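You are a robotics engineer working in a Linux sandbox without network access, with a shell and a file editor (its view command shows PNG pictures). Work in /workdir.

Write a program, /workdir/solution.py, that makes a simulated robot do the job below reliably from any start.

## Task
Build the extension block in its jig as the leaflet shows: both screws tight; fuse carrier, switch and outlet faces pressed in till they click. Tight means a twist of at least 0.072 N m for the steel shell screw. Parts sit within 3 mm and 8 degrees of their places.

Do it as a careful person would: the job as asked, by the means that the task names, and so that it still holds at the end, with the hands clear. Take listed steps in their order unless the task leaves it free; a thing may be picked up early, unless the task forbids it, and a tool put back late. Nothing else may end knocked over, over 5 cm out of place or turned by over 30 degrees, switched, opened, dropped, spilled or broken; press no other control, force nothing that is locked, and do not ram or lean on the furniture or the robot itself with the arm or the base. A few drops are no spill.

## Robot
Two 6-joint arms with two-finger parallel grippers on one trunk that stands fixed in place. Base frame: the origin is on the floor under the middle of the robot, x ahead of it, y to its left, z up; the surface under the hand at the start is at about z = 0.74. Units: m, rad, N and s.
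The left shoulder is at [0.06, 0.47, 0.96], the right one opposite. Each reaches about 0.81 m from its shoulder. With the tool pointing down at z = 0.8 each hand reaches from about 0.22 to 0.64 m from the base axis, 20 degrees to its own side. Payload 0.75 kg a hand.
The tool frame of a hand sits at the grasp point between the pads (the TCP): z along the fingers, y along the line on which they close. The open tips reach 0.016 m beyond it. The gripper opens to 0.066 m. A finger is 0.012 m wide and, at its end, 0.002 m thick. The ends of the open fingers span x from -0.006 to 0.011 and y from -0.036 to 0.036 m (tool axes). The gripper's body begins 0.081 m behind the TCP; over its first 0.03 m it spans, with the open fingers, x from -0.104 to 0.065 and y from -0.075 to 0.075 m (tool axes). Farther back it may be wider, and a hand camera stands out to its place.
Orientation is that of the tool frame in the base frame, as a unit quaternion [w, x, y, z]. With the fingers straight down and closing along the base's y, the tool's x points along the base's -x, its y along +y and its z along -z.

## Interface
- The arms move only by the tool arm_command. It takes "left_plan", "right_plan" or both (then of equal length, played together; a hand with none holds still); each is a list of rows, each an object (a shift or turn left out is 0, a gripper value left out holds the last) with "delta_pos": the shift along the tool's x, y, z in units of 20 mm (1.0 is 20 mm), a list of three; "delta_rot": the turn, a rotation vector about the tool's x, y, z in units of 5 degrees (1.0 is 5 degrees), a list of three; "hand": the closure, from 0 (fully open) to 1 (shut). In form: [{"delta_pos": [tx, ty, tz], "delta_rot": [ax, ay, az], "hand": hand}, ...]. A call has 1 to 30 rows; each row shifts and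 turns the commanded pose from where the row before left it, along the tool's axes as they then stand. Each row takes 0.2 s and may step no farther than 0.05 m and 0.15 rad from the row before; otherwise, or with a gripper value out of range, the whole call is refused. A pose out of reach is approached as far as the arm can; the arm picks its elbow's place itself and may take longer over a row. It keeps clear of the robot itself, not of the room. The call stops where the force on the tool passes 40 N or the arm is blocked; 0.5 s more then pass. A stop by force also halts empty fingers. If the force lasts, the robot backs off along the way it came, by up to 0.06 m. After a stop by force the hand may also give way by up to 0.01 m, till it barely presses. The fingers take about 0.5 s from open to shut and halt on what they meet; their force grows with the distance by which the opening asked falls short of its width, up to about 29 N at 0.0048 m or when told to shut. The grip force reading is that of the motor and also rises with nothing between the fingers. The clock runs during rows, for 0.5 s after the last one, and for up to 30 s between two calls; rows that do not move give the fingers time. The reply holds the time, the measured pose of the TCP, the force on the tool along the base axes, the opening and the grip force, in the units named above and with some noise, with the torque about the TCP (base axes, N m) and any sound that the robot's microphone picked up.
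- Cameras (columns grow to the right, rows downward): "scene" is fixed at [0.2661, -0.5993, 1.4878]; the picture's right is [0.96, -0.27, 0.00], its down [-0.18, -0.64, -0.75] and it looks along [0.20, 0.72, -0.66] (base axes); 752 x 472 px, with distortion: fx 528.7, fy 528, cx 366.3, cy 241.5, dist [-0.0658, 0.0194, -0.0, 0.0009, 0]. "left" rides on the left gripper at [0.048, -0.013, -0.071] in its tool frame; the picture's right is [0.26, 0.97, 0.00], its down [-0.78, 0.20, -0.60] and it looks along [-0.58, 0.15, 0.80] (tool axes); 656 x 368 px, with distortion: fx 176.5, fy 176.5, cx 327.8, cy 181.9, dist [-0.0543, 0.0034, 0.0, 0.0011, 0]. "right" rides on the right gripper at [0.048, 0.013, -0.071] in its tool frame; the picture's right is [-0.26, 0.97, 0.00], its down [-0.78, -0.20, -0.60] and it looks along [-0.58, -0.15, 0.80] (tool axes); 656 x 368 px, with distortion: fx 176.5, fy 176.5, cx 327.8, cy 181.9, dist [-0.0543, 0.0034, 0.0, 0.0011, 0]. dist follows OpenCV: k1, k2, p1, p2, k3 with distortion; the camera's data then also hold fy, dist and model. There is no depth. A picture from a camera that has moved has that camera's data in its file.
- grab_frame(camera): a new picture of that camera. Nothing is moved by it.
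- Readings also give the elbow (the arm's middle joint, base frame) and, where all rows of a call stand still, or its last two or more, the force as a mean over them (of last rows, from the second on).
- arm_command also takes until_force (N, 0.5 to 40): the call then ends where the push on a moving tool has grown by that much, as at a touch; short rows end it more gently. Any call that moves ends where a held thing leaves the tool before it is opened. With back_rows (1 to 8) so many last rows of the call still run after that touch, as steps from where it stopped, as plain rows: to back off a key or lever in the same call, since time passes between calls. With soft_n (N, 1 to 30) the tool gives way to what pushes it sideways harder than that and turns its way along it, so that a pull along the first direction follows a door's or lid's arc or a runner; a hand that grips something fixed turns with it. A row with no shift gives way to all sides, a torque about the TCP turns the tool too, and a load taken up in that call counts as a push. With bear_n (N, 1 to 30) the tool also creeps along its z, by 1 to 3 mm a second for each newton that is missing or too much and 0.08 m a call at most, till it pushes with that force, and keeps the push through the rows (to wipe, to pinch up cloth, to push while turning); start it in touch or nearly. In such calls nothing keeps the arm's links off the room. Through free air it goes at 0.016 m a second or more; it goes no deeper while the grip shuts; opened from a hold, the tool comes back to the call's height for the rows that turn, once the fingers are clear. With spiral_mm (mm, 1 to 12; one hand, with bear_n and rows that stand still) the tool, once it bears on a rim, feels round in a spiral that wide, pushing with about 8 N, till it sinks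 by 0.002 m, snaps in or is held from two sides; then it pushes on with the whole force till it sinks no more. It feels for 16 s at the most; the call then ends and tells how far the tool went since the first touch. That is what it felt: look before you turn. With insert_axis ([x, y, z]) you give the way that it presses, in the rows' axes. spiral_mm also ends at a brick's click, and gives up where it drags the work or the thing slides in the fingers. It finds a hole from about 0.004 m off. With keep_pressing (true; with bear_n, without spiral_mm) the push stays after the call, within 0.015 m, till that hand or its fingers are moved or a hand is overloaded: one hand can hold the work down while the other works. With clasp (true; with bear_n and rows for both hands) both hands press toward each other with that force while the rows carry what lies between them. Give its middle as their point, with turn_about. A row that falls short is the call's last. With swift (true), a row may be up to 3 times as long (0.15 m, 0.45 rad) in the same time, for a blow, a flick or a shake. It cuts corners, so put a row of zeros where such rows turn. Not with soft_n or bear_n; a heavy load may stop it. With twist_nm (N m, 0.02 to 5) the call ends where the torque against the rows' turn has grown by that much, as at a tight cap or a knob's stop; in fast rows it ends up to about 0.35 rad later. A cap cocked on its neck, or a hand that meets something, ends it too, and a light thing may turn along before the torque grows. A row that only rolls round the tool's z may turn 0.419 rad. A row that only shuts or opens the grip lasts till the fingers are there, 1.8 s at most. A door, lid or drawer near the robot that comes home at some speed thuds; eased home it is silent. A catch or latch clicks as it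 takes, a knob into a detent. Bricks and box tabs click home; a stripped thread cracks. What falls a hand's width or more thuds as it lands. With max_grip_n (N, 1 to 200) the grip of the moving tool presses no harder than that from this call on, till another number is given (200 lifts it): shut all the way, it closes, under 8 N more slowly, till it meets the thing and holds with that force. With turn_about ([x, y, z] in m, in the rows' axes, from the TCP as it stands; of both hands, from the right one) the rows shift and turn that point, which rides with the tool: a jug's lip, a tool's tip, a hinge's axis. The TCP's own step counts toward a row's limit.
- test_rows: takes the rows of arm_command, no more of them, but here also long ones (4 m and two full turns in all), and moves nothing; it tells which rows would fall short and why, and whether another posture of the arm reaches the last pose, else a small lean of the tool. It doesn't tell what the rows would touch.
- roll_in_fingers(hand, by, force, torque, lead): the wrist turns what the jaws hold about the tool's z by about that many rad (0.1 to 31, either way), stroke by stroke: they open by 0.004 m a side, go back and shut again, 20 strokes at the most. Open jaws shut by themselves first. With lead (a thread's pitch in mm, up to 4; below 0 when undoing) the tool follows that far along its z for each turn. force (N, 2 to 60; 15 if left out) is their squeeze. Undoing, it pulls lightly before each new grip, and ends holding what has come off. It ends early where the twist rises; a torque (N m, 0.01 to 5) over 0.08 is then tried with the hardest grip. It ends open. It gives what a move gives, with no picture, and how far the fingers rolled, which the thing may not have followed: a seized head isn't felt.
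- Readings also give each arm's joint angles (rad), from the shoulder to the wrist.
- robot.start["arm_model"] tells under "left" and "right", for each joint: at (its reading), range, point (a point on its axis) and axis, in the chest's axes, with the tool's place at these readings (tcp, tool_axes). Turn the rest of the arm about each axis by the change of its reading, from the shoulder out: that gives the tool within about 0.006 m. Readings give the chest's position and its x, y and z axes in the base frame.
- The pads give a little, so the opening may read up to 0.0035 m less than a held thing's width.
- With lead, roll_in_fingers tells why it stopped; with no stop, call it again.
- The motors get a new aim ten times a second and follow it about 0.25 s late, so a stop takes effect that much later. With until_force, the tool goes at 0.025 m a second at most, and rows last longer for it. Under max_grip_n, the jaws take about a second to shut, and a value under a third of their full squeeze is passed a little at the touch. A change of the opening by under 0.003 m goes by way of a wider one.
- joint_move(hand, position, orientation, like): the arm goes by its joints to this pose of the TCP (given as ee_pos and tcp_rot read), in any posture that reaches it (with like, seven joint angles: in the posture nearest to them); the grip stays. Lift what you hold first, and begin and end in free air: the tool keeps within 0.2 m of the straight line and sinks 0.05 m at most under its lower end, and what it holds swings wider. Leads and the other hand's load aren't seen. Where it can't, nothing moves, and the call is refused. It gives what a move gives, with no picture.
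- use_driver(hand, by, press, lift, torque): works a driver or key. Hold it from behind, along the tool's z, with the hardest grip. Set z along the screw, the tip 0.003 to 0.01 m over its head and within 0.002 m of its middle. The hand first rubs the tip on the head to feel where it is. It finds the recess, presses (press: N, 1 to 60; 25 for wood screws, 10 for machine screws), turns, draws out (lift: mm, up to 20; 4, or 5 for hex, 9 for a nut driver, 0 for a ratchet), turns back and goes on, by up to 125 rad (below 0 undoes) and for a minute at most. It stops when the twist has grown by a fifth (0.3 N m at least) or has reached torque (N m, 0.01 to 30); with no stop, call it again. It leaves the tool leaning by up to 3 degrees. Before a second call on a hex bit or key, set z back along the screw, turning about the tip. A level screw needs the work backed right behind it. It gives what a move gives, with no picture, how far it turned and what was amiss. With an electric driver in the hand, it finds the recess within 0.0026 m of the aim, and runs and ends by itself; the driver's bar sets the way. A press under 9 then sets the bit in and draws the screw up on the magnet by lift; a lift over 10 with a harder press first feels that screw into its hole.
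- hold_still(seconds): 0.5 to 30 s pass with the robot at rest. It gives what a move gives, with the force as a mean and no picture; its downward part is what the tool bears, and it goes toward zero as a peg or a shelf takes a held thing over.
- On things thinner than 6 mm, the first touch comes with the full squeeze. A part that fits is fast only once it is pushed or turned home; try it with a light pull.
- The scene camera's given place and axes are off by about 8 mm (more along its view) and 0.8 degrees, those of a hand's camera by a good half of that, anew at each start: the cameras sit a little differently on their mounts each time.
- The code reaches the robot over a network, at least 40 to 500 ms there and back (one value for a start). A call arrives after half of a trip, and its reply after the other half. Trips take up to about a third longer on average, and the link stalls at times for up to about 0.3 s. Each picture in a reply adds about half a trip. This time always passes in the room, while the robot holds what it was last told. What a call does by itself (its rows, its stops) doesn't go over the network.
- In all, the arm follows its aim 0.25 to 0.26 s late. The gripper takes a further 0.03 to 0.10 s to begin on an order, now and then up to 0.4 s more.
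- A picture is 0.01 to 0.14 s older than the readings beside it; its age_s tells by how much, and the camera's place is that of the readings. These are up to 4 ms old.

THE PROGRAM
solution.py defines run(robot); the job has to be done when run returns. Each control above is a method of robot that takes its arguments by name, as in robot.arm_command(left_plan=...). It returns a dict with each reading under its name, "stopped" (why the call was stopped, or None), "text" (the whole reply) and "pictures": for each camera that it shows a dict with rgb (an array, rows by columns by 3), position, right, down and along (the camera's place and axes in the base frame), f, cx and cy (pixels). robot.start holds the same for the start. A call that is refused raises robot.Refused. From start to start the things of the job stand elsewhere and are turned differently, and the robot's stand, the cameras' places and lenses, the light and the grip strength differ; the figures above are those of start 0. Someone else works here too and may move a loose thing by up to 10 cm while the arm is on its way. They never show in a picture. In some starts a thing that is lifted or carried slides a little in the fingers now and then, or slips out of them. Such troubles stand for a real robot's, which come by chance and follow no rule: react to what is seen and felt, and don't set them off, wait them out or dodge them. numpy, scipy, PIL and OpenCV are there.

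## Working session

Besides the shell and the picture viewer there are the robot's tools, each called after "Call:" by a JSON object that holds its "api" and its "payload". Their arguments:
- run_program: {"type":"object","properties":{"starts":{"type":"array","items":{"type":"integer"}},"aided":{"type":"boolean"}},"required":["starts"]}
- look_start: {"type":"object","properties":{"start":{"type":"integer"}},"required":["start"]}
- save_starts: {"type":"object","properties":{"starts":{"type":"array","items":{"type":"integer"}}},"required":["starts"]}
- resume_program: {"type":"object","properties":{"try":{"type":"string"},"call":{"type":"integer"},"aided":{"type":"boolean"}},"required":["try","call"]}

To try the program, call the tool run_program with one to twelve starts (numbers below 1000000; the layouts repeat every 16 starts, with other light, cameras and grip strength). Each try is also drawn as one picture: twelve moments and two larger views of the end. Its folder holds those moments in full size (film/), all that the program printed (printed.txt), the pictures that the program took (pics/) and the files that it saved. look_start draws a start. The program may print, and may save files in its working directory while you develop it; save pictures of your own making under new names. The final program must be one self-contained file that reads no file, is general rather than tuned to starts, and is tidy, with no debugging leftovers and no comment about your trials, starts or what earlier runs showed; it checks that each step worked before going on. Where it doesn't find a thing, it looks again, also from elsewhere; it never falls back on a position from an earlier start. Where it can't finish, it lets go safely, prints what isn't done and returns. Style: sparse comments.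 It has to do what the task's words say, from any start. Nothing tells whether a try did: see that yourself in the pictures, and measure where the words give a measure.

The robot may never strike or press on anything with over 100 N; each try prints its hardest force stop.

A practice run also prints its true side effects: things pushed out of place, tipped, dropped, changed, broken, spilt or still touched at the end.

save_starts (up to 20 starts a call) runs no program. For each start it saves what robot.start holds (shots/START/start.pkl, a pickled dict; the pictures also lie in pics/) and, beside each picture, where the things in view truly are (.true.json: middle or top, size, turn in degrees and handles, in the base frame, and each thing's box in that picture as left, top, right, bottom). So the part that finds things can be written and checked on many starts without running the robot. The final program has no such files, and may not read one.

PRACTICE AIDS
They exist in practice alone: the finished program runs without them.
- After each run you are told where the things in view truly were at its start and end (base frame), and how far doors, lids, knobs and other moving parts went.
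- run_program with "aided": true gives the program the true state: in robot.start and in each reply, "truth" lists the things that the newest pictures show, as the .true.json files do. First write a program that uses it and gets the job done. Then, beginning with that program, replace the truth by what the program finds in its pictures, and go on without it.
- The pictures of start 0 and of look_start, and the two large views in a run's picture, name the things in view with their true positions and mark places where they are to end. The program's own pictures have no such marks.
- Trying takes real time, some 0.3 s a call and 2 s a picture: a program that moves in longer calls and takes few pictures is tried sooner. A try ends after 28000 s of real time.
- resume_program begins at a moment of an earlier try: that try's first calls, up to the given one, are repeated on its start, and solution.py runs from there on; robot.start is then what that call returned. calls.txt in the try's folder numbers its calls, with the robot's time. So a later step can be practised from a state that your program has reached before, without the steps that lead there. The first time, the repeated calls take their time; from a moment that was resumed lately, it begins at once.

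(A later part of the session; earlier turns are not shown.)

```bash
cd /workdir; cat src/60_handling.py src/70_board.py
```

```text
# ---------------------------------------------------------------- picking up and setting down

SHELL_BLOCKS = (walls(0, 214, 50, 3, 0, RIM) + [box(0, 0, 214, 50, 0, 7)] + [box(x, 0, 10, 10, 0, 27) for x in SCREW_X]
                + [box(a * 94, b * 23.3, 8, 2.4, 0, 20) for a in (-1, 1) for b in (-1, 1)])
WORKING_X = .415
HANDLES = {'right': [((187, -33), 28)], 'left': [((-245, 0), 16), ((-245, 40), 16), ((-165, 0), 16)]}


class Handling(Finder):
    def obstacles(self, without=None, sunk=0):
        if not self.parts:
            return super().obstacles()
        return Obstacles(self.furniture(sunk) + [around(self.jig, solid, 'shell') for solid in SHELL_BLOCKS]
                         + [part.block() for part in self.parts if part is not without and part.grip is None])

    def working_pose(self):
        return self.home @ at(y=min(WORKING_X - self.home[0, 3], 0) / MM)

    def handle_zone(self, side):
        point, width = HANDLES[side][0]
        return around(self.jig, box(*point, 20, width + 36, 0, 30))

    def crowding(self, arm, T, width, obstacles, gaps=(.012, .007)):
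        """The cost of having the fingers around a thing at this tool pose, and the opening for it."""
        near, best = obstacles.near(T[:3, 3], .17), (np.inf, OPEN)
        shut = near.arm_clearance(arm.side, inverse(arm.side, T), hand_points(width))
        for k, opening in enumerate(np.minimum(width + np.array(gaps), OPEN)):
            if shut > .001 and best[0] > .4 * k:
                clearances = near.distances(apply(T, hand_points(opening))).min(1)
                above = near.distances(apply(shifted(T, .015 * Z), hand_points(opening))).min()
                room, body = min(shut, clearances.min(), above), clearances[-len(HAND_POINTS):].min()
                cost = .4 * k + (max(.005 - room, 0) / .0025) ** 2 + (max(.015 - body, 0) / .008) ** 2
                best = min(best, (cost if room > .001 else np.inf, opening))
        return best

    def plan(self, part, goals, seating=False, arms=None):
        """The best arm and grip to take the part to one of the goals, each a cost and a pose in the jig's frame."""
        kind, best = part.kind, Record(cost=np.inf, part=part)
        if not goals:
            return best
        here, there = self.obstacles(part, 3), self.obstacles(part, 0 if seating else 3)
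        extra, places = np.array([cost for cost, _ in goals]), self.jig @ np.array([T for _, T in goals])
        places[:, 2, 3] += (kind.catch + .003) * (seating and kind in (SCREW, FACE))
        if part.grip is None:
            grips = [grip for grip in kind.grips if grip.seating or not seating]
            tools = part.T @ np.array([grip.T for grip in grips])
            options = [(cost + grip.cost, arm, grip) for arm in self.arms.values()
                       for cost, grip in zip(awkwardness(arm.side, tools), grips) if cost < np.inf]
        else:
            options = [(0, arm, Record(T=part.grip, width=arm.opening)) for arm in self.arms.values() if arm.part is part]
        checks = 0
        for cost, arm, grip in sorted(options, key=lambda option: option[0]):
            if cost + extra.min() > best.cost - .05 or checks > 2500:
                break
            puts = extra + awkwardness(arm.side, places @ grip.T) * (1 + seating)
            if cost + puts.min() >= best.cost - .05:
                continue
            crowded, opening = self.crowding(arm, part.T @ grip.T, grip.width, here) if part.grip is None else (0, OPEN)
            for k in np.argsort(puts)[:12]:
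                checks += 1
                total = cost + crowded + puts[k]
                if total >= best.cost - .05:
                    break
                total += self.crowding(arm, places[k] @ grip.T, grip.width, there, (.007,))[0] * (1 + seating)
                if total < best.cost:
                    best = Record(cost=total, part=part, arm=arm, G=grip.T, width=grip.width, opening=opening,
                                  pick_cost=cost + crowded, goal=goals[k][1])
        return best

    def plan_seating(self, part, seat):
        return self.plan(part, [(0, seat @ twin) for twin in part.kind.twins], True)

    def plan_rest(self, part, seats):
        """To a free place that is handy for one of the seats; the part ends upright or a quarter turn nearer to it."""
        kind, cell, low = part.kind, .005, np.array([-.48, -.3, 0])
        grid = low + cell * np.moveaxis(np.indices((192, 80, 1)), 0, -1)[:, :, 0]
        inside = inside_board(grid)
        grid[..., 2] = -BOARD_THICKNESS * MM * (inside < 0)
        things = Obstacles([b for b in self.obstacles(part).blocks if b.name not in ('bench', 'board')]
                           + [self.handle_zone(side) for side in HANDLES])
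        room = np.array([things.distances(apply(self.jig, row + .005 * Z)).min(1) for row in grid])
        bench = np.minimum(np.abs(grid[..., 0]) - BOARD[2] / 2 * MM - .008,
                           apply(inv(self.home) @ self.jig, grid)[..., 1] - BENCH_FRONT)
        bench = np.minimum(bench, .3 - np.abs(grid[..., 0]))
        room = np.minimum(room, np.where(inside > 0, inside + .012 * (kind is UPPER), bench))
        spots, work = grid[::3, ::3].reshape(-1, 3), self.working_pose()
        later = np.where(spots[:, 2:] < 0, apply(self.jig, spots), apply(work, spots))
        handy = [norm((later - shoulder)[:, :2]) for shoulder in SHOULDER.values()
                 if min(norm(((work @ seat)[:3, 3] - shoulder)[:2]) for seat in seats) < .61]
        fixed = 25 * np.clip(np.min(handy, 0) - .55, 0, .2) + 1. * (spots[:, 2] < 0) + 1.5 * norm(spots - [0, -.11, 0])
        tips = [np.eye(3)] if part.T[2, 2] > -.5 else [R for R in flat_poses(kind) if abs(R[2, 2]) < .5]
        goals, wanted = [], .03 if kind is SCREW else .022
        for tip, yaw in itertools.product(tips, np.arange(0, 360, 30) * DEG):
            R = rot(Z * yaw) @ tip
            skin = (kind.skin - kind.middle) @ R.T
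            index = np.clip((spots[:, None, :2] + skin[:, :2] - low[:2]) / cell + .5, 0, np.array(room.shape) - 1).astype(int)
            free = room[index[..., 0], index[..., 1]].min(1)
            costs = fixed + (np.maximum(wanted - free, 0) / .012) ** 2 + .2 * abs(np.sin(yaw)) + 99 * (free < .006)
            foot = -(kind.shape.corners - kind.middle) @ R[2]
            goals += [(costs[k], pose(R, spots[k] + Z * foot.max() - R @ kind.middle)) for k in np.argsort(costs)[:120:2]
                      if costs[k] < 99]
        return self.plan(part, goals)

    def lower(self, arm, T, **options):
        """Comes down on a tool pose from above, correcting on the way."""
        arm.move(shifted(T, .014 * Z), step=.009, **options)
        arm.trim()
        arm.move(shifted(T, .006 * Z), step=.003, fine=True)
        arm.trim()
        return arm.move(T, step=.002, fine=True)

    def rise(self, arm, height):
        arm.settle()
        T = arm.T
        path = arm.line(shifted(T, .012 * Z), step=.004, fine=True)
        return arm.play(path + list(arm.sweep(path[-1], arm.raised(path[-1], T[2, 3] + height))))

    def refit(self, part, view):
        kind, T = part.kind, part.T
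        views = self.screened(kind, [view], [other for other in self.parts if other is not part])
        flat, shifts = np.abs(T[2, :3]).max() > .995, lattice((11, 11, 0), 1)
        fits = []
        for turn in (0, -10, 10)[:1 if kind is UPPER or kind is SCREW and flat else 3]:
            start = nudged(T, np.r_[0, 0, 0, 0, 0, turn * DEG], part.centre)
            match = edge_match(kind.shape, start, views, shifts, 1.2) - (norm(shifts) / .04) ** 2
            for shift in [shifts[match.argmax()]] + [0 * Z] * (turn == 0):
                fits.append(self.weigh(kind, shifted(start, shift), flat, views, (2, 2, .4, .3, .3, 5) if flat else (2, 2, 1, 3, 3, 4)))
        found = max(fits, key=lambda found: found.worth)
        note('  refit', kind.name, found.worth, found.score, found.colour, (gap(T, found.T) * 1e3).round(1), DEV.robot.err(kind, found.T))  #D
        picture(view, [(kind.shape, found.T)], 'refit')  #D
        if found.worth < (.55 if kind is SCREW else .7):
            raise Lost(f'the {kind.name} is not where it was')
        part.place(found.T)

    def see_held(self, arm, view, starts, spread):
        """Corrects the grip by a picture; each start is a handicap and a shift of the held part."""
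        part, fits = arm.part, []
        kind, T = part.kind, view.tool @ inv(part.grip)
        shape, pivot = Hidden(kind.shape, [(self.shell(), self.jig)]), apply(part.grip, np.array([PAD_X, 0, 11]) * MM)
        for handicap, shift in starts:
            found = fit([shape], shifted(T, shift), [view], spread, (3, 2, 1.5), view.tool[:3, :3], pivot)
            fits.append((found.score - handicap, found.T))
        found = max(fits, key=lambda entry: entry[0])[1]
        note('  held', kind.name, np.round([f[0] for f in fits], 2), (gap(inv(view.tool) @ T @ pose(p=pivot), inv(view.tool) @ found @ pose(p=pivot)) * 1e3).round(1), 'tilt', np.arccos(min(found[2, 2], 1)) / DEG, DEV.robot.true(kind, found)['tilt'])  #D
        picture(view, [(kind.shape, found)], 'held')  #D
        part.T, part.grip = found, inv(found) @ view.tool

    def check_hold(self, arm):
        if abs(arm.width - arm.opening + .0012) > .0025:
            raise Lost(f'the {arm.part.kind.name} is not held as it should be')

    def pick(self, plan):
        if plan.cost == np.inf:
            raise Trouble(f'no way to grip the {plan.part.kind.name}')
        part, arm = plan.part, plan.arm
        note('pick', part.kind.name, arm.side, 'cost', plan.cost, plan.pick_cost, 'tilt', np.arccos(-(part.T @ plan.G)[2, 2]) / DEG, 'q', inverse(arm.side, part.T @ plan.G))  #D
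        for _ in range(3):
            T, planned = part.T @ plan.G, part.centre
            self.go(arm, arm.raised(inverse(arm.side, T @ at(z=-28)), T[2, 3] + .035), max(plan.opening, .04), .015)
            arm.reset()
            arm.stay(1)
            self.refit(part, self.look(arm))
            if norm(part.centre - planned) < .005:
                break
        T = part.T @ plan.G
        cost, opening = self.crowding(arm, T, plan.width, self.obstacles(part, 3))
        if cost + awkwardness(arm.side, T) > plan.pick_cost + 1:
            raise Trouble(f'the planned grip does not suit the {part.kind.name}')
        self.lower(arm, T, opening=opening)
        if norm(gap(T, arm.T)[:3]) > .0012:
            arm.trim()
            arm.move(T, step=.001, fine=True)
        note('  at', (gap(T, arm.T) * 1e3).round(1))  #D
        arm.settle()
        arm.stay(5, opening=0)
        slip = gap(np.eye(4), inv(T) @ arm.T) * [1, 0, 1, 0, 1, 0]
        part.grip, arm.part, arm.opening = plan.G @ nudged(np.eye(4), slip), part, plan.width
        note('  width', arm.width * 1e3, (gap(T, arm.T) * 1e3).round(1))  #D
        self.check_hold(arm)
        self.rise(arm, .03)
        self.check_hold(arm)

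    def let_go(self, arm, by=.009):
        part, arm.part = arm.part, None
        part.T, part.grip = arm.T @ inv(part.grip), None
        arm.relax()
        arm.stay(1)
        arm.stay(4, opening=min(arm.opening + by, OPEN))

    def carry(self, arm, goal, height):
        """Takes the held part to a height over a pose in the jig's frame, and looks how it is held there."""
        part = arm.part
        T = shifted(self.jig @ goal @ part.grip, Z * height)
        self.go(arm, arm.raised(inverse(arm.side, T), T[2, 3] + .018), margin=.012)
        arm.reset()
        arm.move(T, step=.005)
        self.check_hold(arm)
        view = self.look(arm, True)
        down = unit(view.tool[:3, 1] * view.tool[2, 1] - Z)
        slides = [(0, 0 * Z)] + [(.03 + 4 * slide, down * slide) for slide in (.0025, .005, .008) if part.kind is not STRIP]
        self.see_held(arm, view, slides, (.6, .25, .6, .3, .4, .3))

    def set_down(self, plan):
        part, arm = plan.part, plan.arm
        self.carry(arm, plan.goal, .018)
        T = self.jig @ plan.goal
        self.lower(arm, shifted(T @ part.grip, -.0012 * Z))
        note('set down', part.kind.name, plan.goal[:3, 3] * 1e3, (gap(T @ part.grip, arm.T) * 1e3).round(1), DEV.robot.true(part.kind, T)['tilt'])  #D
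        self.let_go(arm, .012)
        part.place(shifted(T, gap(T, part.T)[:3] * [1, 1, 0]))
        self.rise(arm, .04)
        note('  ', DEV.robot.err(part.kind, part.T))  #D

    def recover(self, part, trouble):
        """Leaves the hands empty and the part's place known."""
        note('TROUBLE', trouble)  #D
        for arm in self.arms.values():
            if arm.part and abs(arm.width - arm.opening) < .004:
                self.rise(arm, .03)
                plan = self.plan_rest(part, part.kind.seats)
                if plan.cost < np.inf:
                    try:
                        return self.set_down(plan)
                    except Trouble:
                        pass
            if arm.part:
                trouble = Lost()
                self.let_go(arm, .012)
            if arm.T[2, 3] < self.jig[2, 3] + .06:
                self.rise(arm, .04)
        if isinstance(trouble, Lost):
            self.find(part)

    def shift(self, part, seats):
        plan = self.plan_rest(part, seats)
        self.pick(plan)
        self.set_down(plan)


# ---------------------------------------------------------------- sliding the board

class Board(Handling):
    stuck = False

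    def in_the_way(self, points, goal):
        return any(inside_board(apply(inv(T), points)).max() > -.008 for T in [self.jig] + between(self.jig, goal, .02))

    def rides(self, part):
        local = inv(self.jig) @ part.T
        return (apply(local, part.kind.shape.corners)[:, 2].min() > -.003
                and inside_board(apply(local, part.kind.middle)) > (.025 if part.kind is UPPER else .006))

    def plan_handle(self, arm, goal):
        obstacles = Obstacles([b for b in self.obstacles(sunk=3).blocks if b.name != 'fixture'])
        options = [Record(cost=np.inf)]
        for (point, width), yaw, pitch in itertools.product(HANDLES[arm.side], (0, np.pi), np.arange(-40, 41, 5) * DEG):
            R = downward(yaw, pitch)
            G = pose(R, (np.r_[point, 1 + 4.6 * abs(np.sin(pitch))] - R @ [PAD_X, 0, 16]) * MM)
            cost = awkwardness(arm.side, np.array([self.jig, goal]) @ G).sum()
            if cost < np.inf:
                crowded, opening = self.crowding(arm, self.jig @ G, width * MM, obstacles)
                cost += crowded + self.crowding(arm, goal @ G, width * MM, Obstacles(driver(self.home, 334, 24)))[0]
                options.append(Record(cost=cost, opening=opening, width=width * MM, G=G))
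        return min(options, key=lambda option: option.cost)

    def take_handle(self, arm, goal):
        plan = self.plan_handle(arm, goal)
        for _ in range(3 * (plan.cost < np.inf)):
            T = self.jig @ plan.G
            self.travel(arm, arm.raised(inverse(arm.side, T), T[2, 3] + .04), plan.opening, .015)
            self.look(arm)
            self.lower(arm, T)
            arm.stay(5, opening=0)
            arm.opening = plan.width
            note('handle', arm.side, plan.cost, plan.G[:3, 3] * 1e3, arm.width * 1e3, (gap(T, arm.T) * 1e3).round(1))  #D
            if abs(arm.width - plan.width) < .005:
                return
            self.release_handle(arm)
        raise Trouble('the board could not be taken hold of')

    def release_handle(self, arm):
        arm.stay(3, opening=arm.opening + .01)
        self.rise(arm, .04)

    def slide(self, goal):
        """Both hands take the board by its fixtures and slide it."""
        arms, start = list(self.arms.values()), self.jig
        riders = [part for part in self.parts if self.rides(part)]
        for arm in arms:
            self.travel(arm, inverse(arm.side, PARKED[arm.side]), None, .02)
        for arm in arms:
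            self.take_handle(arm, goal)
        holds = [inv(start) @ arm.T for arm in arms]
        forces = np.tile(unit(gap(start, goal)[:3]) * 4, (2, 1))
        for k, jig in enumerate(between(start, goal, .008) + [goal] * 6):
            misses = [gap(arm.T, jig @ hold)[:3] * [1, 1, 0] for arm, hold in zip(arms, holds)]
            if jig is goal and norm(misses).max() < .002:
                break
            for arm, hold, force in zip(arms, holds, forces):
                arm.move(jig @ hold, step=.003, force=force - 1.5 * Z)
            for arm, hold, force in zip(arms, holds, forces):
                force += gap(arm.T, jig @ hold)[:3] * [150, 150, 0]
                force *= min(1, 14 / norm(force))
            note(' slide', *[(gap(arm.T, jig @ hold)[:3] * 1e3).round(1) for arm, hold in zip(arms, holds)], forces.round(1).tolist(), [a.reply[a.side + '_ft_force'] for a in arms], [a.reply['stopped'] for a in arms])  #D
        ends = [arm.T for arm in arms]
        for arm in arms:
            arm.goal = arm.q
            arm.stay(2)
        for arm in arms:
            self.release_handle(arm)
        self.jig = shifted(goal, np.mean([gap(goal @ hold, end)[:3] for hold, end in zip(holds, ends)], 0) * [1, 1, 0])
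        self.find_jig()
        for part in riders:
            part.T = self.jig @ inv(start) @ part.T

    def find_jig(self):
        views = []
        for arm in self.arms.values():
            sign = np.sign(SHOULDER[arm.side][1])
            T = self.jig @ pose(downward(np.pi / 2), np.array([-sign * 100, -70, 150]) * MM)
            self.go(arm, arm.raised(inverse(arm.side, T), 0), OPEN)
            views.append(arm.look())
        T = fit([MAT_SHAPE], self.jig, views, (10, 10, .3, .1, .1, 3), (16, 10, 6, 3)).T
        starts = [T] + [nudged(self.jig, gap(self.jig, find_mat(view).T) * [1, 1, 0, 0, 0, 1]) for view in views]
        found = max((fit([MAT_SHAPE, self.shell()], T, views, (2, 2, .3, .05, .05, 1), (4, 3, 2, 1.5)) for T in starts),
                    key=lambda found: found.score)
        note('jig', found.score, (gap(self.jig, found.T) * 1e3).round(1))  #D
        self.jig = nudged(self.jig, gap(self.jig, found.T) * [1, 1, 0, 0, 0, 1])

    def bring_near(self):
        """Clears the bench in front of the board and pulls the board to where the hands reach every seat."""
        goal = self.working_pose()
        for _ in range(25):
            blocking = [part for part in self.parts
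                        if not self.rides(part) and self.in_the_way(apply(part.T, part.kind.skin), goal)]
            for arm in self.arms.values():
                if not blocking and self.plan_handle(arm, goal).cost > 6:
                    zone = Obstacles([self.handle_zone(arm.side)])
                    blocking = [part for part in self.parts
                                if part.kind is not STRIP and zone.distances(apply(part.T, part.kind.skin)).min() < .012]
            if not blocking:
                return self.slide(goal)
            part = blocking[RANDOM.integers(len(blocking))] if self.stuck else max(blocking, key=lambda part: part.kind.size)
            try:
                self.shift(part, part.kind.seats)
                self.stuck = False
            except Trouble as trouble:
                self.stuck = True
                self.recover(part, trouble)
        raise Trouble('the bench in front of the board could not be cleared')
```

```bash
cd /workdir; cat src/80_assembly.py dev/exp8.py dev/aid.py dev/build.py
```

```text
# ---------------------------------------------------------------- putting the parts in

UP = np.array([0, 0, 1, 0])
RUN_UP = np.array([0, 0, .005, .008, 0, .015])
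TOUCH = .0035


class Fitting:
    """A held part at its seat. A place is x, y, z and yaw of its foot, from the middle of the seat's rim."""

    def __init__(self, arm, home):
        self.arm, self.part, self.kind = arm, arm.part, arm.part.kind
        self.rim = shifted(home, Z * self.kind.depth)
        self.miss, self.tried = np.zeros(4), []
        above = self.rim @ at(z=12) @ self.part.grip
        for _ in range(3):
            if abs(inverse(arm.side, above)[0] - arm.q[0]) > .0025:
                arm.settle()
                arm.move(above, step=.002)
        arm.settle()
        self.sides = np.sign(self.joints(-UP * TOUCH) - self.joints(UP * .005))

    def place(self, read=None):
        T = forward(self.arm.side, inverse(self.arm.side, self.arm.read_pose if read is None else read) + self.arm.offset)
        return gap(np.eye(4), inv(self.rim) @ T @ inv(self.part.grip))[[0, 1, 2, 5]]

    def tool(self, place):
        place = place - self.miss
        return self.rim @ pose(rot(Z * place[3]), place[:3]) @ self.part.grip

    def joints(self, place):
        return inverse(self.arm.side, self.arm.without_waist(self.tool(place)))

    def peck(self, place, learn=(.7, .7, 0, .7)):
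        """Lifts the part and lets it down again, each joint coming from the same side, so that the miss repeats."""
        arm = self.arm
        top = shifted(forward(arm.side, arm.goal), Z * (.005 + max(-self.place()[2], 0)))
        down = [self.joints(place + UP * height) for height in np.linspace(.009, 0, 5)]
        if arm.play(arm.line(top, step=.0051, fine=True) + [down[0] - self.sides * RUN_UP] * 2 + down):
            raise Trouble(f'the {self.kind.name} ran into something')
        landed = self.place()
        self.miss += np.clip(landed - place, [-.004] * 3 + [-.03], [.004] * 3 + [.03]) * learn
        note('   peck', f4(place), '->', f4(landed), 'miss', f4(self.miss), self.arm.q[0] * 1e3, tz(self))  #D
        return landed

    def land(self, height):
        """Finds the rim by setting the part down next to its seat, deeper each time."""
        last = 1
        for depth in np.arange(height, -.009, -.002):
            z = self.peck(self.kind.aside + UP * depth)[2]
            if z > max(last - .0008, depth + .0015):
                return
            last = z
        raise Trouble(f'the {self.kind.name} found no rim')

    def seek(self, pecks, doubt):
        """Pecks wherever the seat is likeliest, given the misses so far; a peck slides a little outward on the rim."""
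        out = (level(self.arm.q[0]) @ self.rim[:3, :3])[:2]
        reach = np.array([out / .55, out[::-1] * [-1, 1] / .32]).T / MM
        seats = (RANDOM.standard_t(5, (700, 2)) * doubt @ (inv(self.rim) @ self.arm.T)[:2, :2].T)
        cover = lambda spots: np.exp(-.5 * norm((seats - spots[..., None, :]) @ reach) ** 2)
        covers, odds = cover(seats), np.ones(len(seats))
        for read in self.tried:
            odds *= 1 - .5 * cover(self.place(read)[:2] - out * .0005)
        for k in range(pecks):
            spot = seats[np.argmax(covers @ odds)] + out * .0005
            landed = self.peck(np.r_[spot, -TOUCH, RANDOM.normal() * .002 * (k > 1)])
            if landed[2] > .0015:
                break
            if landed[2] < -.0012 and self.sink():
                return True
            odds *= 1 - .85 * cover(landed[:2] - out * .0005)
            self.tried.append(self.arm.read_pose)

    def sink(self):
        """Lets a part that has found its seat slide down, shaking it where it hangs."""
        way = self.kind.depth - self.kind.catch
        last, shakes = 0, [(0, 0), (1.3, 0), (-1.3, 0), (0, 1.3), (0, -1.3), (2.5, 0), (-2.5, 0)]
        while True:
            here = self.place()
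            if here[2] < -max(.75 * way, way - .0012):
                return True
            if here[2] > last - .001 and not shakes:
                return False
            shake = np.r_[shakes.pop(0) if here[2] > last - .001 else (0, 0), 0, 0] * MM
            self.arm.move(self.tool(here + shake - UP * TOUCH), step=.002, fine=True)
            last = here[2]
            note('   sink', shake[:2] * 1e3, f4(self.place()), tz(self))  #D

    def press(self, forces):
        """Pushes harder and harder; tells whether it clicked."""
        arm = self.arm
        arm.sounds.clear()
        start = arm.T
        for force in forces:
            arm.relax()
            arm.move(shifted(start, Z * (arm.T[2, 3] - start[2, 3] - .002)), step=.001, force=-Z * force, fine=True)
            note('   press', force, f4(self.place()), tz(self), arm.sounds)  #D
            if 'snap' in arm.sounds:
                return True


class Assembly(Board):
    def fetch(self, part, seat):
        """Picks the part up for its seat; one that lies badly for that is first set down handier."""
        plan = self.plan_seating(part, seat)
        for _ in range(3):
            note('plan', part.kind.name, plan.cost)  #D
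            if plan.cost < (5 if part.kind is SCREW else 2.5):
                break
            rest = self.plan_rest(part, [seat])
            if rest.cost == np.inf:
                break
            now, part.T = part.T, self.jig @ rest.goal
            after, part.T = self.plan_seating(part, seat), now
            note('  rest', rest.cost, after.cost)  #D
            if plan.cost < after.cost + 1.5 + .3 * rest.cost + 2 * (part.kind is SCREW) and plan.cost < np.inf:
                break
            self.pick(rest)
            self.set_down(rest)
            plan = self.plan_seating(part, seat)
        self.pick(plan)
        return plan

    def see_on_rim(self, fitting):
        """The part's height is known while it stands on the rim, so that one picture gives its place."""
        arm, part = fitting.arm, fitting.part
        self.check_hold(arm)
        view = self.look(arm, True, True)
        T = view.tool @ inv(part.grip)
        drop, ray = fitting.rim[2, 3] - T[2, 3], apply(T, part.kind.middle * [1, 1, 2]) - view.T[:3, 3]
        aside = (ray / ray[2] - Z) @ view.tool[:3, 0] * view.tool[:3, 0] * [1, 1, 0] * drop
        self.see_held(arm, view, [(.01 * (1 - share), Z * drop + share * aside) for share in (0, .5, 1)], (.8, .4, .05, .3, .3, .3))
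        note('  on rim', drop * 1e3, f4(fitting.place()), tz(fitting))  #D

    def put_in(self, part, seat):
        """Takes a part to its seat and lets it slide in, down to the floor or the catch."""
        plan = self.fetch(part, seat)
        arm = plan.arm
        self.carry(arm, plan.goal, part.kind.depth + .014)
        checkpoint(self, 'carried')  #D
        fitting = Fitting(arm, self.jig @ plan.goal)
        for _ in range(2):
            fitting.peck(part.kind.aside + UP * .008, learn=.8)
        for height, pecks, doubt in (.005, 9, 1), (.002, 12, 1.4), (.002, 14, 1.8):
            fitting.land(height)
            self.see_on_rim(fitting)
            if fitting.seek(pecks, doubt * np.array([.0007, .0004])):
                return fitting
        raise Trouble(f'the {part.kind.name} does not go in')
from lib import *
#AID
class Lab(Assembly):
    def by_truth(self,part,taken=()):
        t=DEV.robot.true(part.kind,part.T)
        if 0<=t['tilt']<3:
            R=rot(Z*t['yaw']*DEG); U=self.jig@inv(DEV.robot.jig())@pose(R,t['centre']-R@part.kind.middle); U[2,3]=self.jig[2,3]+t['foot_top_z'][0]-.752; part.place(U); return True
    def find(self,part,*a):
        kind=part.kind; M=self.jig@inv(DEV.robot.jig()); close=self.inspect(part.centre,30,3,(.12,.17))
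        L=[apply(M,t['centre']) for t in DEV.robot.things if NAMES.get(t['name']) is kind]
        L=[c for c in L if all(norm((c-p.centre)[:2])>.008 for p in self.parts if p is not part and p.kind is kind)]
        if not L: return super().find(part)
        spot=min(L,key=lambda c:norm(c-part.centre))
        if norm(spot-part.centre)>.03: close=self.inspect(spot,20,3,(.12,.17))
        part.T=shifted(part.T,spot-part.centre)
        if not self.by_truth(part):
            found=self.identify(kind,self.screened(kind,close,[p for p in self.parts if p is not part]),spot)
            if found: part.place(found.T); note('  find',found.worth,DEV.robot.err(kind,found.T)); [picture(v,[(kind.shape,found.T)],'find') for v in close]
    def done(self,arm,part):
        self.rise(arm,.03); v=self.look(arm,True); picture(v,[(part.kind.shape,part.T)],'done')
        f=self.weigh(part.kind,part.T,True,[v],(1,1,1,.5,.5,1)); note('DONE',part.kind.name,DEV.robot.rel(part),f.score,f.colour,(gap(part.T,f.T)*1e3).round(1),arm.sounds)
    def one(self,part,seat):
        kind=part.kind; F=self.put_in(part,seat); arm=F.arm; note('IN',kind.name,f4(F.place()),tz(F)); checkpoint(self,'in')
        F.press((4,6,8,11,14,18) if kind in(FUSE,SWITCH) else (1,3) if kind is not FACE else (3,6,9))
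        snapped='snap' in arm.sounds
        if kind in(FUSE,SWITCH) and not snapped: raise Trouble('no snap')
        self.let_go(arm); where=part.T; part.T=self.jig@seat; part.seat=seat
        if kind is SCREW: part.T=shifted(part.T,Z*(where[2,3]-part.T[2,3]))
        self.done(arm,part)
        if kind is FACE and not snapped:
            R=arm.T[:3,:3]; T=pose(R,apply(part.T,[0,0,.0118+.004])-R@[.0034,0,.016]); arm.move(shifted(T,Z*.008),step=.005,opening=0); arm.trim(); arm.move(T,step=.002,fine=True); arm.sounds.clear()
            for f in(4,7,10,14,18,22):
                arm.move(shifted(T,-Z*.004),step=.001,force=-Z*f,fine=True); note('  top',f,(gap(T,arm.T)[:3]*1e3).round(1),DEV.robot.rel(part),arm.sounds)
                if 'snap' in arm.sounds: break
            self.done(arm,part)
    def tighten(self,part,torque):
        c=apply(self.jig@part.seat,[0,0,.016]); arm=min(self.arms.values(),key=lambda a:norm(c-SHOULDER[a.side]))
        R=min([self.jig[:3,:3]@downward(a) for a in np.arange(0,360,15)*DEG],key=lambda R:abs(inverse(arm.side,pose(R,c))[5]))
        T=pose(R,c+Z*.002-R@[.0008,0,.016]); self.go(arm,inverse(arm.side,shifted(T,Z*.03)),.018,.012); arm.reset(); arm.stay(1); v=self.look(arm,True); picture(v,[(SCREW.shape,part.T)],'screw')
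        top=DEV.robot.true(SCREW,part.T)['foot_top_z'][1]-.752; T=shifted(T,Z*max(0,top-.0333-.006))
        self.lower(arm,T); note('at',(gap(T,arm.T)*1e3).round(1),arm.q,DEV.robot.rel(part)); checkpoint(self,'roll')
        arm.relax(); arm.stay(4,opening=0); note('grip',arm.width,(gap(T,arm.T)*1e3).round(1)); picture(arm.look(),[(SCREW.shape,part.T)],'screw')
        for by in (3,6,12,25,31,31,31):
            t=DEV.robot.now; r=arm.robot.roll_in_fingers(hand=arm.side,by=by,force=15,torque=torque,lead=self.lead); arm.read(r)
            note('rolled',by,f'{DEV.robot.now-t:.0f}s',(gap(T,arm.T)*1e3).round(1),arm.width,DEV.robot.rel(part)); picture(arm.look(),[(SCREW.shape,part.T)],'screw')
            if 'twist' in r['text'].split('chest axes')[-1] and DEV.robot.true(SCREW,part.T)['foot_top_z'][1]<.7865 or 'nothing' in r['text']: break
        arm.aim=arm.read_pose; arm.opening=.018; self.rise(arm,.04); arm.reset(); arm.stay(1)
        part.T=self.jig@part.seat; v=self.look(arm,True); picture(v,[(SCREW.shape,part.T)],'tight'); note('TIGHT',DEV.robot.rel(part))
    def install(self,kind,seat):
        for _ in range(2):
            part=min([p for p in self.parts if p.kind is kind and p.seat is None],key=lambda p:self.plan_seating(p,seat).cost+norm(p.centre-(self.jig@seat)[:3,3]))
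            try: self.one(part,seat); return True
            except Trouble as t:
                try: self.recover(part,t)
                except Trouble as t: note('TROUBLE again',t)
def dry_patch():
    Fitting.land=lambda s,h:s.peck(UP*h)
def run(robot):
    S=resumed(robot,Lab,5,'/workdir/runs/011_start5/state/430.pkl'); S.lead=.3
    try:
        for kind in KINDS:
            if kind in(FUSE,SCREW): [S.find(p) for p in S.parts if p.kind is kind]
            for k,seat in enumerate(kind.seats[:2]):
                assert S.install(kind,seat); checkpoint(S,f'{kind.name} {k}')
            if kind is SCREW:
                for k,p in enumerate([p for p in S.parts if p.kind is SCREW and p.seat is not None]): S.tighten(p,(.08,.12)[k])
    except Exception: note(traceback.format_exc())
import sys,time,pickle,traceback,os; sys.path.insert(0,'/workdir/dev')
np.set_printoptions(precision=3,suppress=True,linewidth=250)
NAMES={'grey cord sleeve':SLEEVE,'upper block shell':UPPER,'brass contact strip':STRIP,'blue fuse carrier':FUSE,'black mains switch':SWITCH,'steel shell screw':SCREW,'pink outlet face':FACE}
DEV=Record(f=None,robot=None,n=0,S=None)
def short(x):
    if isinstance(x,(float,np.floating)): return round(float(x),2)
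    if isinstance(x,(tuple,list)): return type(x)(short(y) for y in x)
    return x
def note(*a):
    if DEV.f is None: DEV.f=open('log.txt','w')
    print(f'[{getattr(DEV.robot,"n",0)} {getattr(DEV.robot,"now",0):.0f}s c{time.process_time():.0f}]',*[short(x) for x in a],file=DEV.f,flush=True)
def picture(v,items,tag):
    os.makedirs('dbg',exist_ok=True); w=copy.copy(v); w.cache={}; w.arm=None; w.rgb=None; w.range=None; w.mask=cv2.imencode('.png',(v.range==0).astype(np.uint8))[1]; w.side=v.arm.side; w.call=v.call=getattr(v,'call',DEV.robot.last)
    w.jig=DEV.S.jig; w.held=v.arm.part and (v.arm.part.kind.name,v.arm.part.grip); w.parts=[(p.kind.name,p.T,p.seat is not None) for p in DEV.S.parts]
    names={id(k.shape):n for n,k in NAMES.items()}; names.update({id(LOWER):'lower',id(CLOSED):'closed',id(MAT_SHAPE):'mat'})
    pickle.dump((vars(w),[(names.get(id(s)),T) for s,T in items]),open(f'dbg/{w.call:04d}_{tag}.pkl','wb'))
def start_id(robot):
    return min(range(16),key=lambda s:norm(np.array(pickle.load(open(f'/workdir/shots/{s}/start.pkl','rb'))['left_ee_pos'])-robot.start['left_ee_pos']))
NOBODY=dict(centre=[0,0,0],tilt=-1,yaw=0,foot_top_z=[0,0],name='')
class Truth:
    def __init__(s,robot): s.r=robot; s.start=robot.start; s.Refused=robot.Refused; s.things=[]; s.n=0; s.now=0; s.last=0; s.add(robot.start); DEV.robot=s
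    def __reduce__(s): return (str,('robot',))
    def add(s,r):
        new=r.get('truth') or []; s.now=r.get('time',s.now); s.new=new
        s.things=[t for t in s.things if not any(n['name']==t['name'] and (norm(np.subtract(n['centre'],t['centre']))<.02 or not any(w in t['name'] for w in('face','screw','strip','eye'))) for n in new)]+list(new)
    def __getattr__(s,name):
        if name.startswith('__'): raise AttributeError(name)
        def call(**kw):
            r=getattr(s.r,name)(**kw); s.n+=1; s.add(r)
            if name=='grab_frame': s.last=s.n
            tail=r['text'].split('chest axes')[-1].split('\n')[1:] if name!='grab_frame' else []
            if r.get('stopped') or tail: note('   >>',name,r.get('stopped') or '',' '.join(tail)[:400])
            return r
        return call
    def get(s,name): return [t for t in s.things if name in t['name']]
    def jig(s):
        t=s.get('lower block shell')
        return at(t[0]['centre'][0]*1e3,t[0]['centre'][1]*1e3,752,t[0]['yaw']*DEG) if t else DEV.S.jig
    def true(s,kind,T):
        c=apply(s.jig()@inv(DEV.S.jig)@T,kind.middle)
        return min([t for t in s.new if NAMES.get(t['name']) is kind] or [t for t in s.things if NAMES.get(t['name']) is kind] or [NOBODY],key=lambda t:norm(t['centre']-c))
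    def err(s,kind,T):
        t=s.true(kind,T); U=s.jig()@inv(DEV.S.jig)@T
        if t is NOBODY: return ''
        return f"err {((apply(U,kind.middle)-t['centre'])*1e3).round(0)} tilt {np.arccos(np.clip(T[2,2],-1,1))/DEG:.0f}/{t['tilt']} yaw {yaw_of(U)/DEG:.0f}/{t['yaw']}"
    def rel(s,part):
        "true place of a part relative to the lower shell"
        t=s.true(part.kind,part.T); J=s.jig()
        return f"true {(apply(inv(J),t['centre'])*1e3).round(0)} yaw {t['yaw']-yaw_of(J)/DEG:.0f} tilt {t['tilt']} z {[round((z-.752)*1e3) for z in t['foot_top_z']]}"
def checkpoint(S,tag):
    os.makedirs('state',exist_ok=True)
    d=dict(jig=S.jig,home=S.home,parts=[(p.kind.name,p.T,p.seat,p.grip) for p in S.parts],
           arms={h:{**{k:v for k,v in vars(a).items() if k not in('robot','reply','masks','part')},'part':a.part and S.parts.index(a.part)} for h,a in S.arms.items()})
    pickle.dump(d,open(f'state/{DEV.robot.n}.pkl','wb')); note('CHECKPOINT',tag)
def restore(S,path):
    d=pickle.load(open(path,'rb')); S.jig,S.home=d['jig'],d['home']; S.parts=[]
    for n,T,seat,grip in d['parts']:
        k=[k for k in KINDS if k.name==n][0]; p=Part(k,T); p.T=T; p.grip=grip; p.seat=None if seat is None else min(k.seats,key=lambda s:norm((s-seat)[:3,3])); S.parts.append(p)
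    for h,v in d['arms'].items():
        a=S.arms[h]; vars(a).update(v); a.part=None if v['part'] is None else S.parts[v['part']]; a.masks={}; a.view()
def resumed(robot,cls,first,state):
    from rec import Rec
    robot=Truth(Rec(robot)); robot.start=pickle.load(open(f'/workdir/shots/{first}/start.pkl','rb')); S=DEV.S=cls(robot); restore(S,state)
    r=robot.hold_still(seconds=.5)
    for a in S.arms.values(): a.read(r)
    return S
def f4(w): return (w*[1e3,1e3,1e3,1/DEG]).round(1).tolist()
def tz(F):
    "true foot height over the rim, centre height error, tilt, true xy from seat"
    k=F.kind; T=F.arm.T@inv(F.part.grip); t=DEV.robot.true(k,T); rim=inv(DEV.S.jig)@F.rim
    c=apply(inv(DEV.robot.jig()@rim),t['centre'])-k.middle
    return f"true z {(t['foot_top_z'][0]-.752-rim[2,3])*1e3:.0f} c {(c*1e3).round(0).astype(int).tolist()} t {t['tilt']}"
import glob,sys
src=''.join(open(f).read() for f in sorted(glob.glob('/workdir/src/[0-9]*.py')))
open('/workdir/dev/lib.py','w').write(src.rstrip()+'\n')
if len(sys.argv)>1:
    extra='' if sys.argv[1]=='final' else '\n\n'+open(f'/workdir/dev/{sys.argv[1]}.py').read().replace('#AID',open('/workdir/dev/aid.py').read()).replace('from lib import *','')
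    open('/workdir/solution.py','w').write(src.rstrip()+'\n'+extra)
```

```bash
cd /workdir/dev; cat show.py z.py zz.py rec.py h6.py dbg.py | cut -c1-260; ls ../runs/015_start5 ../runs/015_start5/dbg | head -70 | tr '\n' ' '
```

```text
from dbg import *
from rec import *
NAMES={'grey cord sleeve':SLEEVE,'upper block shell':UPPER,'brass contact strip':STRIP,'blue fuse carrier':FUSE,'black mains switch':SWITCH,'steel shell screw':SCREW,'pink outlet face':FACE}
LOGS={}
def getview(run,call):
    if run not in LOGS: LOGS[run]=calls(run)
    fs=sorted(glob.glob(f'/workdir/runs/{run}/dbg/{call:04d}_*.pkl')); d,items=pickle.load(open(fs[0],'rb'))
    for f in fs[1:]: items+=pickle.load(open(f,'rb'))[1]
    v=View.__new__(View); v.__dict__.update(d); r=unpack(LOGS[run][call][2]); v.rgb=r['pictures'][d['side']]['rgb']; v.range=(cv2.imdecode(d["mask"],0)==0)*np.int16(9999); v.truth=r.get('truth'); v.tag=fs[0].split('_')[-1][:-4]
    return v,[({'lower':LOWER,'closed':CLOSED,'mat':MAT_SHAPE}.get(n) or NAMES[n].shape,T) for n,T in items if n]
if __name__=='__main__':
    ims=[];lab=[]; plain='-p' in sys.argv; full='-f' in sys.argv; args=[a for a in sys.argv[1:] if a[0]!='-']
    for a in args:
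        if '_' in a: run=a; continue
        v,items=getview(run,int(a)); ims.append(draw(v,[] if plain else items,size=740 if full else 490,crop=[0,0,656,368] if full else [230,20,430,230] if v.side=='left' else [226,20,426,230],flip=False)); lab.append(f'{a} {v.tag}')
    grid(ims,2 if full else 3,labels=lab)
"z.py RUN call[:x0,y0,x1,y1] ... plain + overlay crops"
from show import *
ims=[];lab=[];crop=[250,30,410,190]
for a in sys.argv[1:]:
    if '_' in a: run=a; continue
    if ',' in a: crop=[int(x) for x in a.split(',')]; continue
    v,items=getview(run,int(a)); items=[(s,T) for s,T in items if s is not MAT_SHAPE]
    ims+=[draw(v,[],700,crop,flip=False),draw(v,items,700,crop,flip=False)]; lab+=[a,v.tag]
grid(ims,2,labels=lab)
"zz.py [-o] RUN call ... crops"
from show import *
ims=[];lab=[];crop=[260,80,400,220]; over='-o' in sys.argv
for a in sys.argv[1:]:
    if a[0]=='-': continue
    if '_' in a: run=a; continue
    if ',' in a: crop=[int(x) for x in a.split(',')]; continue
    v,items=getview(run,int(a)); items=[(s,T) for s,T in items if s is not MAT_SHAPE and s is not LOWER and s is not CLOSED]
    ims+=[draw(v,items if over else [],460,crop,flip=False)]; lab+=[run[1:3]+' '+a]
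grid(ims,3,labels=lab)
"""dev: records every call of a run; replays it offline"""
import pickle,os,time,copy,glob,cv2
class Rec:
    def __init__(s,robot):
        s.r=robot; s.start=robot.start; s.Refused=robot.Refused; s.n=0; s.f=open('calls.pkl','wb'); s.put('start',{},robot.start); s.t=time.process_time()
    def put(s,name,kw,r):
        r=dict(r)
        if r.get('pictures'): r['pictures']={k:dict(p,rgb=cv2.imencode('.png',p['rgb'])[1]) for k,p in r['pictures'].items()}
        pickle.dump((name,kw,r),s.f); s.f.flush()
    def __getattr__(s,name):
        def call(**kw):
            r=getattr(s.r,name)(**kw); s.n+=1; s.put(name,kw,r); return r
        return call
    def __reduce__(s): return (str,('robot',))
def calls(run):
    f=open(f'/workdir/runs/{run}/calls.pkl','rb'); out=[]
    while True:
        try: out.append(pickle.load(f))
        except (EOFError,pickle.UnpicklingError): return out
def unpack(r):
    if r.get('pictures'): r=dict(r,pictures={k:dict(p,rgb=cv2.imdecode(p['rgb'],1)) for k,p in r['pictures'].items()})
    return r
class End(BaseException): pass
class Replay:
    Refused=KeyError
    def __init__(s,run,stop=10**9): s.L=calls(run); s.start=unpack(s.L[0][2]); s.n=0; s.stop=stop
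    def __getattr__(s,name):
        if name.startswith('__'): raise AttributeError(name)
        def call(**kw):
            s.n+=1
            if s.n>=min(len(s.L),s.stop): raise End('end')
            if s.L[s.n][0]!=name or set(kw)!=set(s.L[s.n][1]): raise End(f'diverged at {s.n}: {name} vs {s.L[s.n][0]}')
            return unpack(s.L[s.n][2])
        return call
    def __reduce__(s): return (str,('robot',))
from show import *
from ba import observe
from h2 import rect,over
def make(p):
    S=([slab(220,56,6,0,p['rim'])]+[w for x in('p0','p1') for w in walls(p[x],p['ph'],p['ph'],p['pt'],FLOOR,p['pz'])]
     +walls(p['fx'],p['fw'],p['fd'],p['ft'],FLOOR,p['fz'])+walls(p['sx'],p['sw'],p['sd'],p['st'],FLOOR,p['sz'])+walls(p['cx'],p['cw'],p['cd'],p['ct'],FLOOR,p['cz'])
     +[box(p['kx']+x,a*p['ky']+b*(p['kg']+p['kt'])/2,p['kl'],p['kt'],FLOOR,p['kz']) for x in(-p['k1'],-p['k2'],p['k2'],p['k1']) for a in(-1,1) for b in(-1,1)]
     +[box(p['kx']+b*(p['ex']+p['et']/2),a*p['ky'],p['et'],p['ew'],FLOOR,p['ez']) for a in(-1,1) for b in(-1,1)]
     +[box(a*p['tx'],b*p['ty'],p['tl'],p['tt'],FLOOR,p['tz']) for a in(-1,1) for b in(-1,1)])
    return Shape(S,[slab(p['il'],p['iw'],3,FLOOR,20),box(108.5,0,4,p['nw'],p['nz'],20)],step=1.5)
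p=dict(rim=16,p0=-100,p1=79,ph=4.8,pt=2.6,pz=26.6,fx=28,fw=12.8,fd=28.8,ft=2.4,fz=11,sx=56,sw=20.8,sd=26.8,st=2.4,sz=11,cx=97,cw=14.6,cd=18.8,ct=2.4,cz=8,kx=-37,ky=9.5,kg=2.8,kt=2.3,kl=4.6,kz=10,k1=45,k2=15,ex=48.4,et=2.4,ew=7,ez=10,tx=94,ty=23.3,tl=8,tt=2.4,t
p0=dict(p); items=[]
for run in('010_start2','010_start4','010_start5','010_start14'):
    fs=sorted(glob.glob(f'/workdir/runs/{run}/dbg/*_hover.pkl')); h=[int(os.path.basename(f)[:4]) for f in fs]; J=[T for s,T in getview(run,h[0])[1] if s is LOWER][0]
    got=[]
    for f in sorted(glob.glob(f'/workdir/runs/{run}/dbg/*.pkl')):
        c=int(os.path.basename(f)[:4])
        if c<h[0]-12 or c>h[3]: continue
        v,it=getview(run,c)
        if v.tag in('in','rim'): continue
        sol=[apply(T,s*MM) for sh,T in it if sh is not LOWER for s in sh.solids]
        if c>h[0]: sol+=[apply(J@STRIP.seats[k],s*MM) for k in range(1+(c>h[1])) for s in STRIP.shape.solids]
        if c>h[2]+10: sol+=[apply(J@SWITCH.seats[0],s*MM) for s in SWITCH.shape.solids]
        v=masked(v,sol); f=fit(LOWER,J,[v],(1.5,1.5,1,.3,.3,.4),(4,3,2,1.5),polar=True)
        if f.count>150 and f.score>.35: got.append([v,f.T,f.T])
    items+=got[::max(1,len(got)//7)]
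for s,ks in((0,range(16,21)),(9,range(21,28)),(3,range(26,33))):
    S=pickle.load(open(f'S8_{s}.pkl','rb'))
    for k in ks:
        v=S.views[k]; f=fit(LOWER,S.jig,[v],(1.5,1.5,1,.3,.3,.4),(4,3,2,1.5),polar=True)
        if f.count>350: items.append([v,f.T,f.T])
print(len(items)); keys=list(p)
from scipy.spatial import cKDTree
for it in range(5):
    M=make(p); A=[];r=[];n=len(keys)+6*len(items); pri=[]; D=[]
    for k in keys:
        N=make(dict(p,**{k:p[k]+.02})); feat=lambda S:np.c_[S.points,abs(unit(S.spans))*.01]
        dd=N.points[cKDTree(feat(N)).query(feat(M))[1]]-M.points; dd-=unit(M.spans)*(dd*unit(M.spans)).sum(1)[:,None]; dd[norm(dd)>1e-4]=0; D.append(dd)
    tree=cKDTree(M.points)
    for i,(v,T,T0) in enumerate(items):
        o=observe(v,M,T,1.5 if it>1 else 2.5,'colour',True); uv=v.project(apply(T,o.P)); J=np.zeros((len(uv),n)); idx=tree.query(o.P)[1]
        for k,dd in enumerate(D): J[:,k]=((v.project(apply(T,o.P+dd[idx]))-uv)*o.n).sum(1)/.02
        for k in range(6): J[:,len(keys)+6*i+k]=((v.project(apply(nudged(T,np.eye(6)[k]*1e-5),o.P))-uv)*o.n).sum(1)*100
        e=o.d-(uv*o.n).sum(1); ww=o.w/np.sqrt(1+(e/.6)**2)/.5; A.append(J*ww[:,None]); r.append(e*ww); pri.append(gap(T0,T)*1e3)
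    sg=np.r_[[.01 if k=='rim' else 1.5 for k in keys],np.tile([1.5,1.5,1.5,4,4,6],len(items))]; cur=np.r_[[p[k]-p0[k] for k in keys],np.concatenate(pri)]
    A=np.vstack(A); H=A.T@A+np.diag(sg**-2); x=np.linalg.solve(H,A.T@np.concatenate(r)-cur/sg**2)
    for k,key in enumerate(keys): p[key]+=x[k]
    for i,m in enumerate(items): m[1]=nudged(m[1],x[len(keys)+6*i:][:6]*1e-3)
print(' '.join(f'{k}={p[k]:.1f}' for k in keys))
M=make(p); ims=[]
for c in((12,0,8),(40,0,8),(92,0,10)):
    c=np.array(c)*MM; best=sorted([m for m in items if m[0].sees(apply(m[1],c+lattice((12,12,0),12))).all()],key=lambda m:norm(m[0].T[:3,3]-apply(m[1],c))*(1+1.5*abs(unit(m[0].T[:3,3]-apply(m[1],c))[2]-.65)))
    for v,T,_ in best[:3:2]:
        im,pr=rect(v,apply(T,c),.03,370); ims+=[im.copy(),over(im,pr,v,M,T)]
grid(ims,4)
import os; os.environ.setdefault('OMP_NUM_THREADS','1')
from lib import *
import pickle, json, glob, time, sys
np.set_printoptions(precision=3,suppress=True,linewidth=200)
def shot(s): return pickle.load(open(f'/workdir/shots/{s}/start.pkl','rb'))
def draw(v,items,size=400,crop=None,pad=14,flip=True,mask=False):
    pts=[]
    for M,T in items:
        e=M.edges(T,v)
        if len(e.points): pts.append((v.project(apply(T,e.points-e.spans*.22)),v.project(apply(T,e.points+e.spans*.22))))
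    h,w=v.rgb.shape[:2]
    if crop is None:
        if pts: a=np.vstack([q[0] for q in pts]); crop=[int(max(0,a[:,0].min()-pad)),int(max(0,a[:,1].min()-pad)),int(min(w,a[:,0].max()+pad)),int(min(h,a[:,1].max()+pad))]
        else: crop=[0,0,w,h]
    im=v.rgb[...,::-1].copy()
    if mask: im[cv2.morphologyEx((v.range==0).astype(np.uint8),cv2.MORPH_GRADIENT,np.ones((2,2),np.uint8))>0]=(255,0,255)
    im=im[crop[1]:crop[3],crop[0]:crop[2]]; sc=size/max(im.shape[:2])
    im=(255*np.clip(im/np.percentile(im,99.7),0,1)**0.8).astype(np.uint8)
    im=cv2.resize(im,None,fx=sc,fy=sc,interpolation=cv2.INTER_CUBIC)
    for k,(A,B) in enumerate(pts):
        for a,b in zip(A,B):
            f=lambda u:tuple((((u-crop[:2]+.5)*sc-.5)*16).round().astype(int).tolist())
            cv2.line(im,f(a),f(b),[(0,0,255),(0,255,0),(255,128,0),(0,255,255),(255,0,255)][k%5],1,cv2.LINE_AA,4)
    return im[::-1,::-1].copy() if flip else im
def grid(ims,cols,out='/workdir/v/a.png',labels=None):
    h=max(i.shape[0] for i in ims); w=max(i.shape[1] for i in ims); rows=(len(ims)+cols-1)//cols
    W=np.zeros((rows*h,cols*w,3),np.uint8)
    for k,i in enumerate(ims):
        W[k//cols*h:k//cols*h+i.shape[0],k%cols*w:k%cols*w+i.shape[1]]=i
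        if labels is not None: cv2.putText(W,str(labels[k]),(k%cols*w+3,k//cols*h+14),0,0.5,(0,255,255),1)
    cv2.imwrite(out,W)
../runs/015_start5: calls.pkl calls.txt dbg film film.png log.txt pics printed.txt solution.py state  ../runs/015_start5/dbg: 0006_look.pkl 0006_refit.pkl 0016_held.pkl 0016_look.pkl 0024_held.pkl 0024_look.pkl 0058_held.pkl 0058_look.pkl 0062_held.pkl 0062_look.pkl 0080_done.pkl 0080_look.pkl 0085_look.pkl 0085_refit.pkl 0095_held.pkl 0095_look.pkl 0106_held.pkl 0106_look.pkl 0150_held.pkl 0150_look.pkl 0161_done.pkl 0161_look.pkl 0166_look.pkl 0166_refit.pkl 0170_look.pkl 0170_refit.pkl 0181_held.pkl 0181_look.pkl 0186_held.pkl 0186_look.pkl 0192_done.pkl 0192_look.pkl 0194_look.pkl 0197_look.pkl 0199_look.pkl 0203_look.pkl 0203_refit.pkl 0212_held.pkl 0212_look.pkl 0223_look.pkl 0223_refit.pkl 0234_held.pkl 0234_look.pkl 0251_held.pkl 0251_look.pkl 0261_look.pkl 0261_refit.pkl 0264_find.pkl 0264_look.pkl 0266_find.pkl 0266_look.pkl 0268_find.pkl 0268_look.pkl 
```

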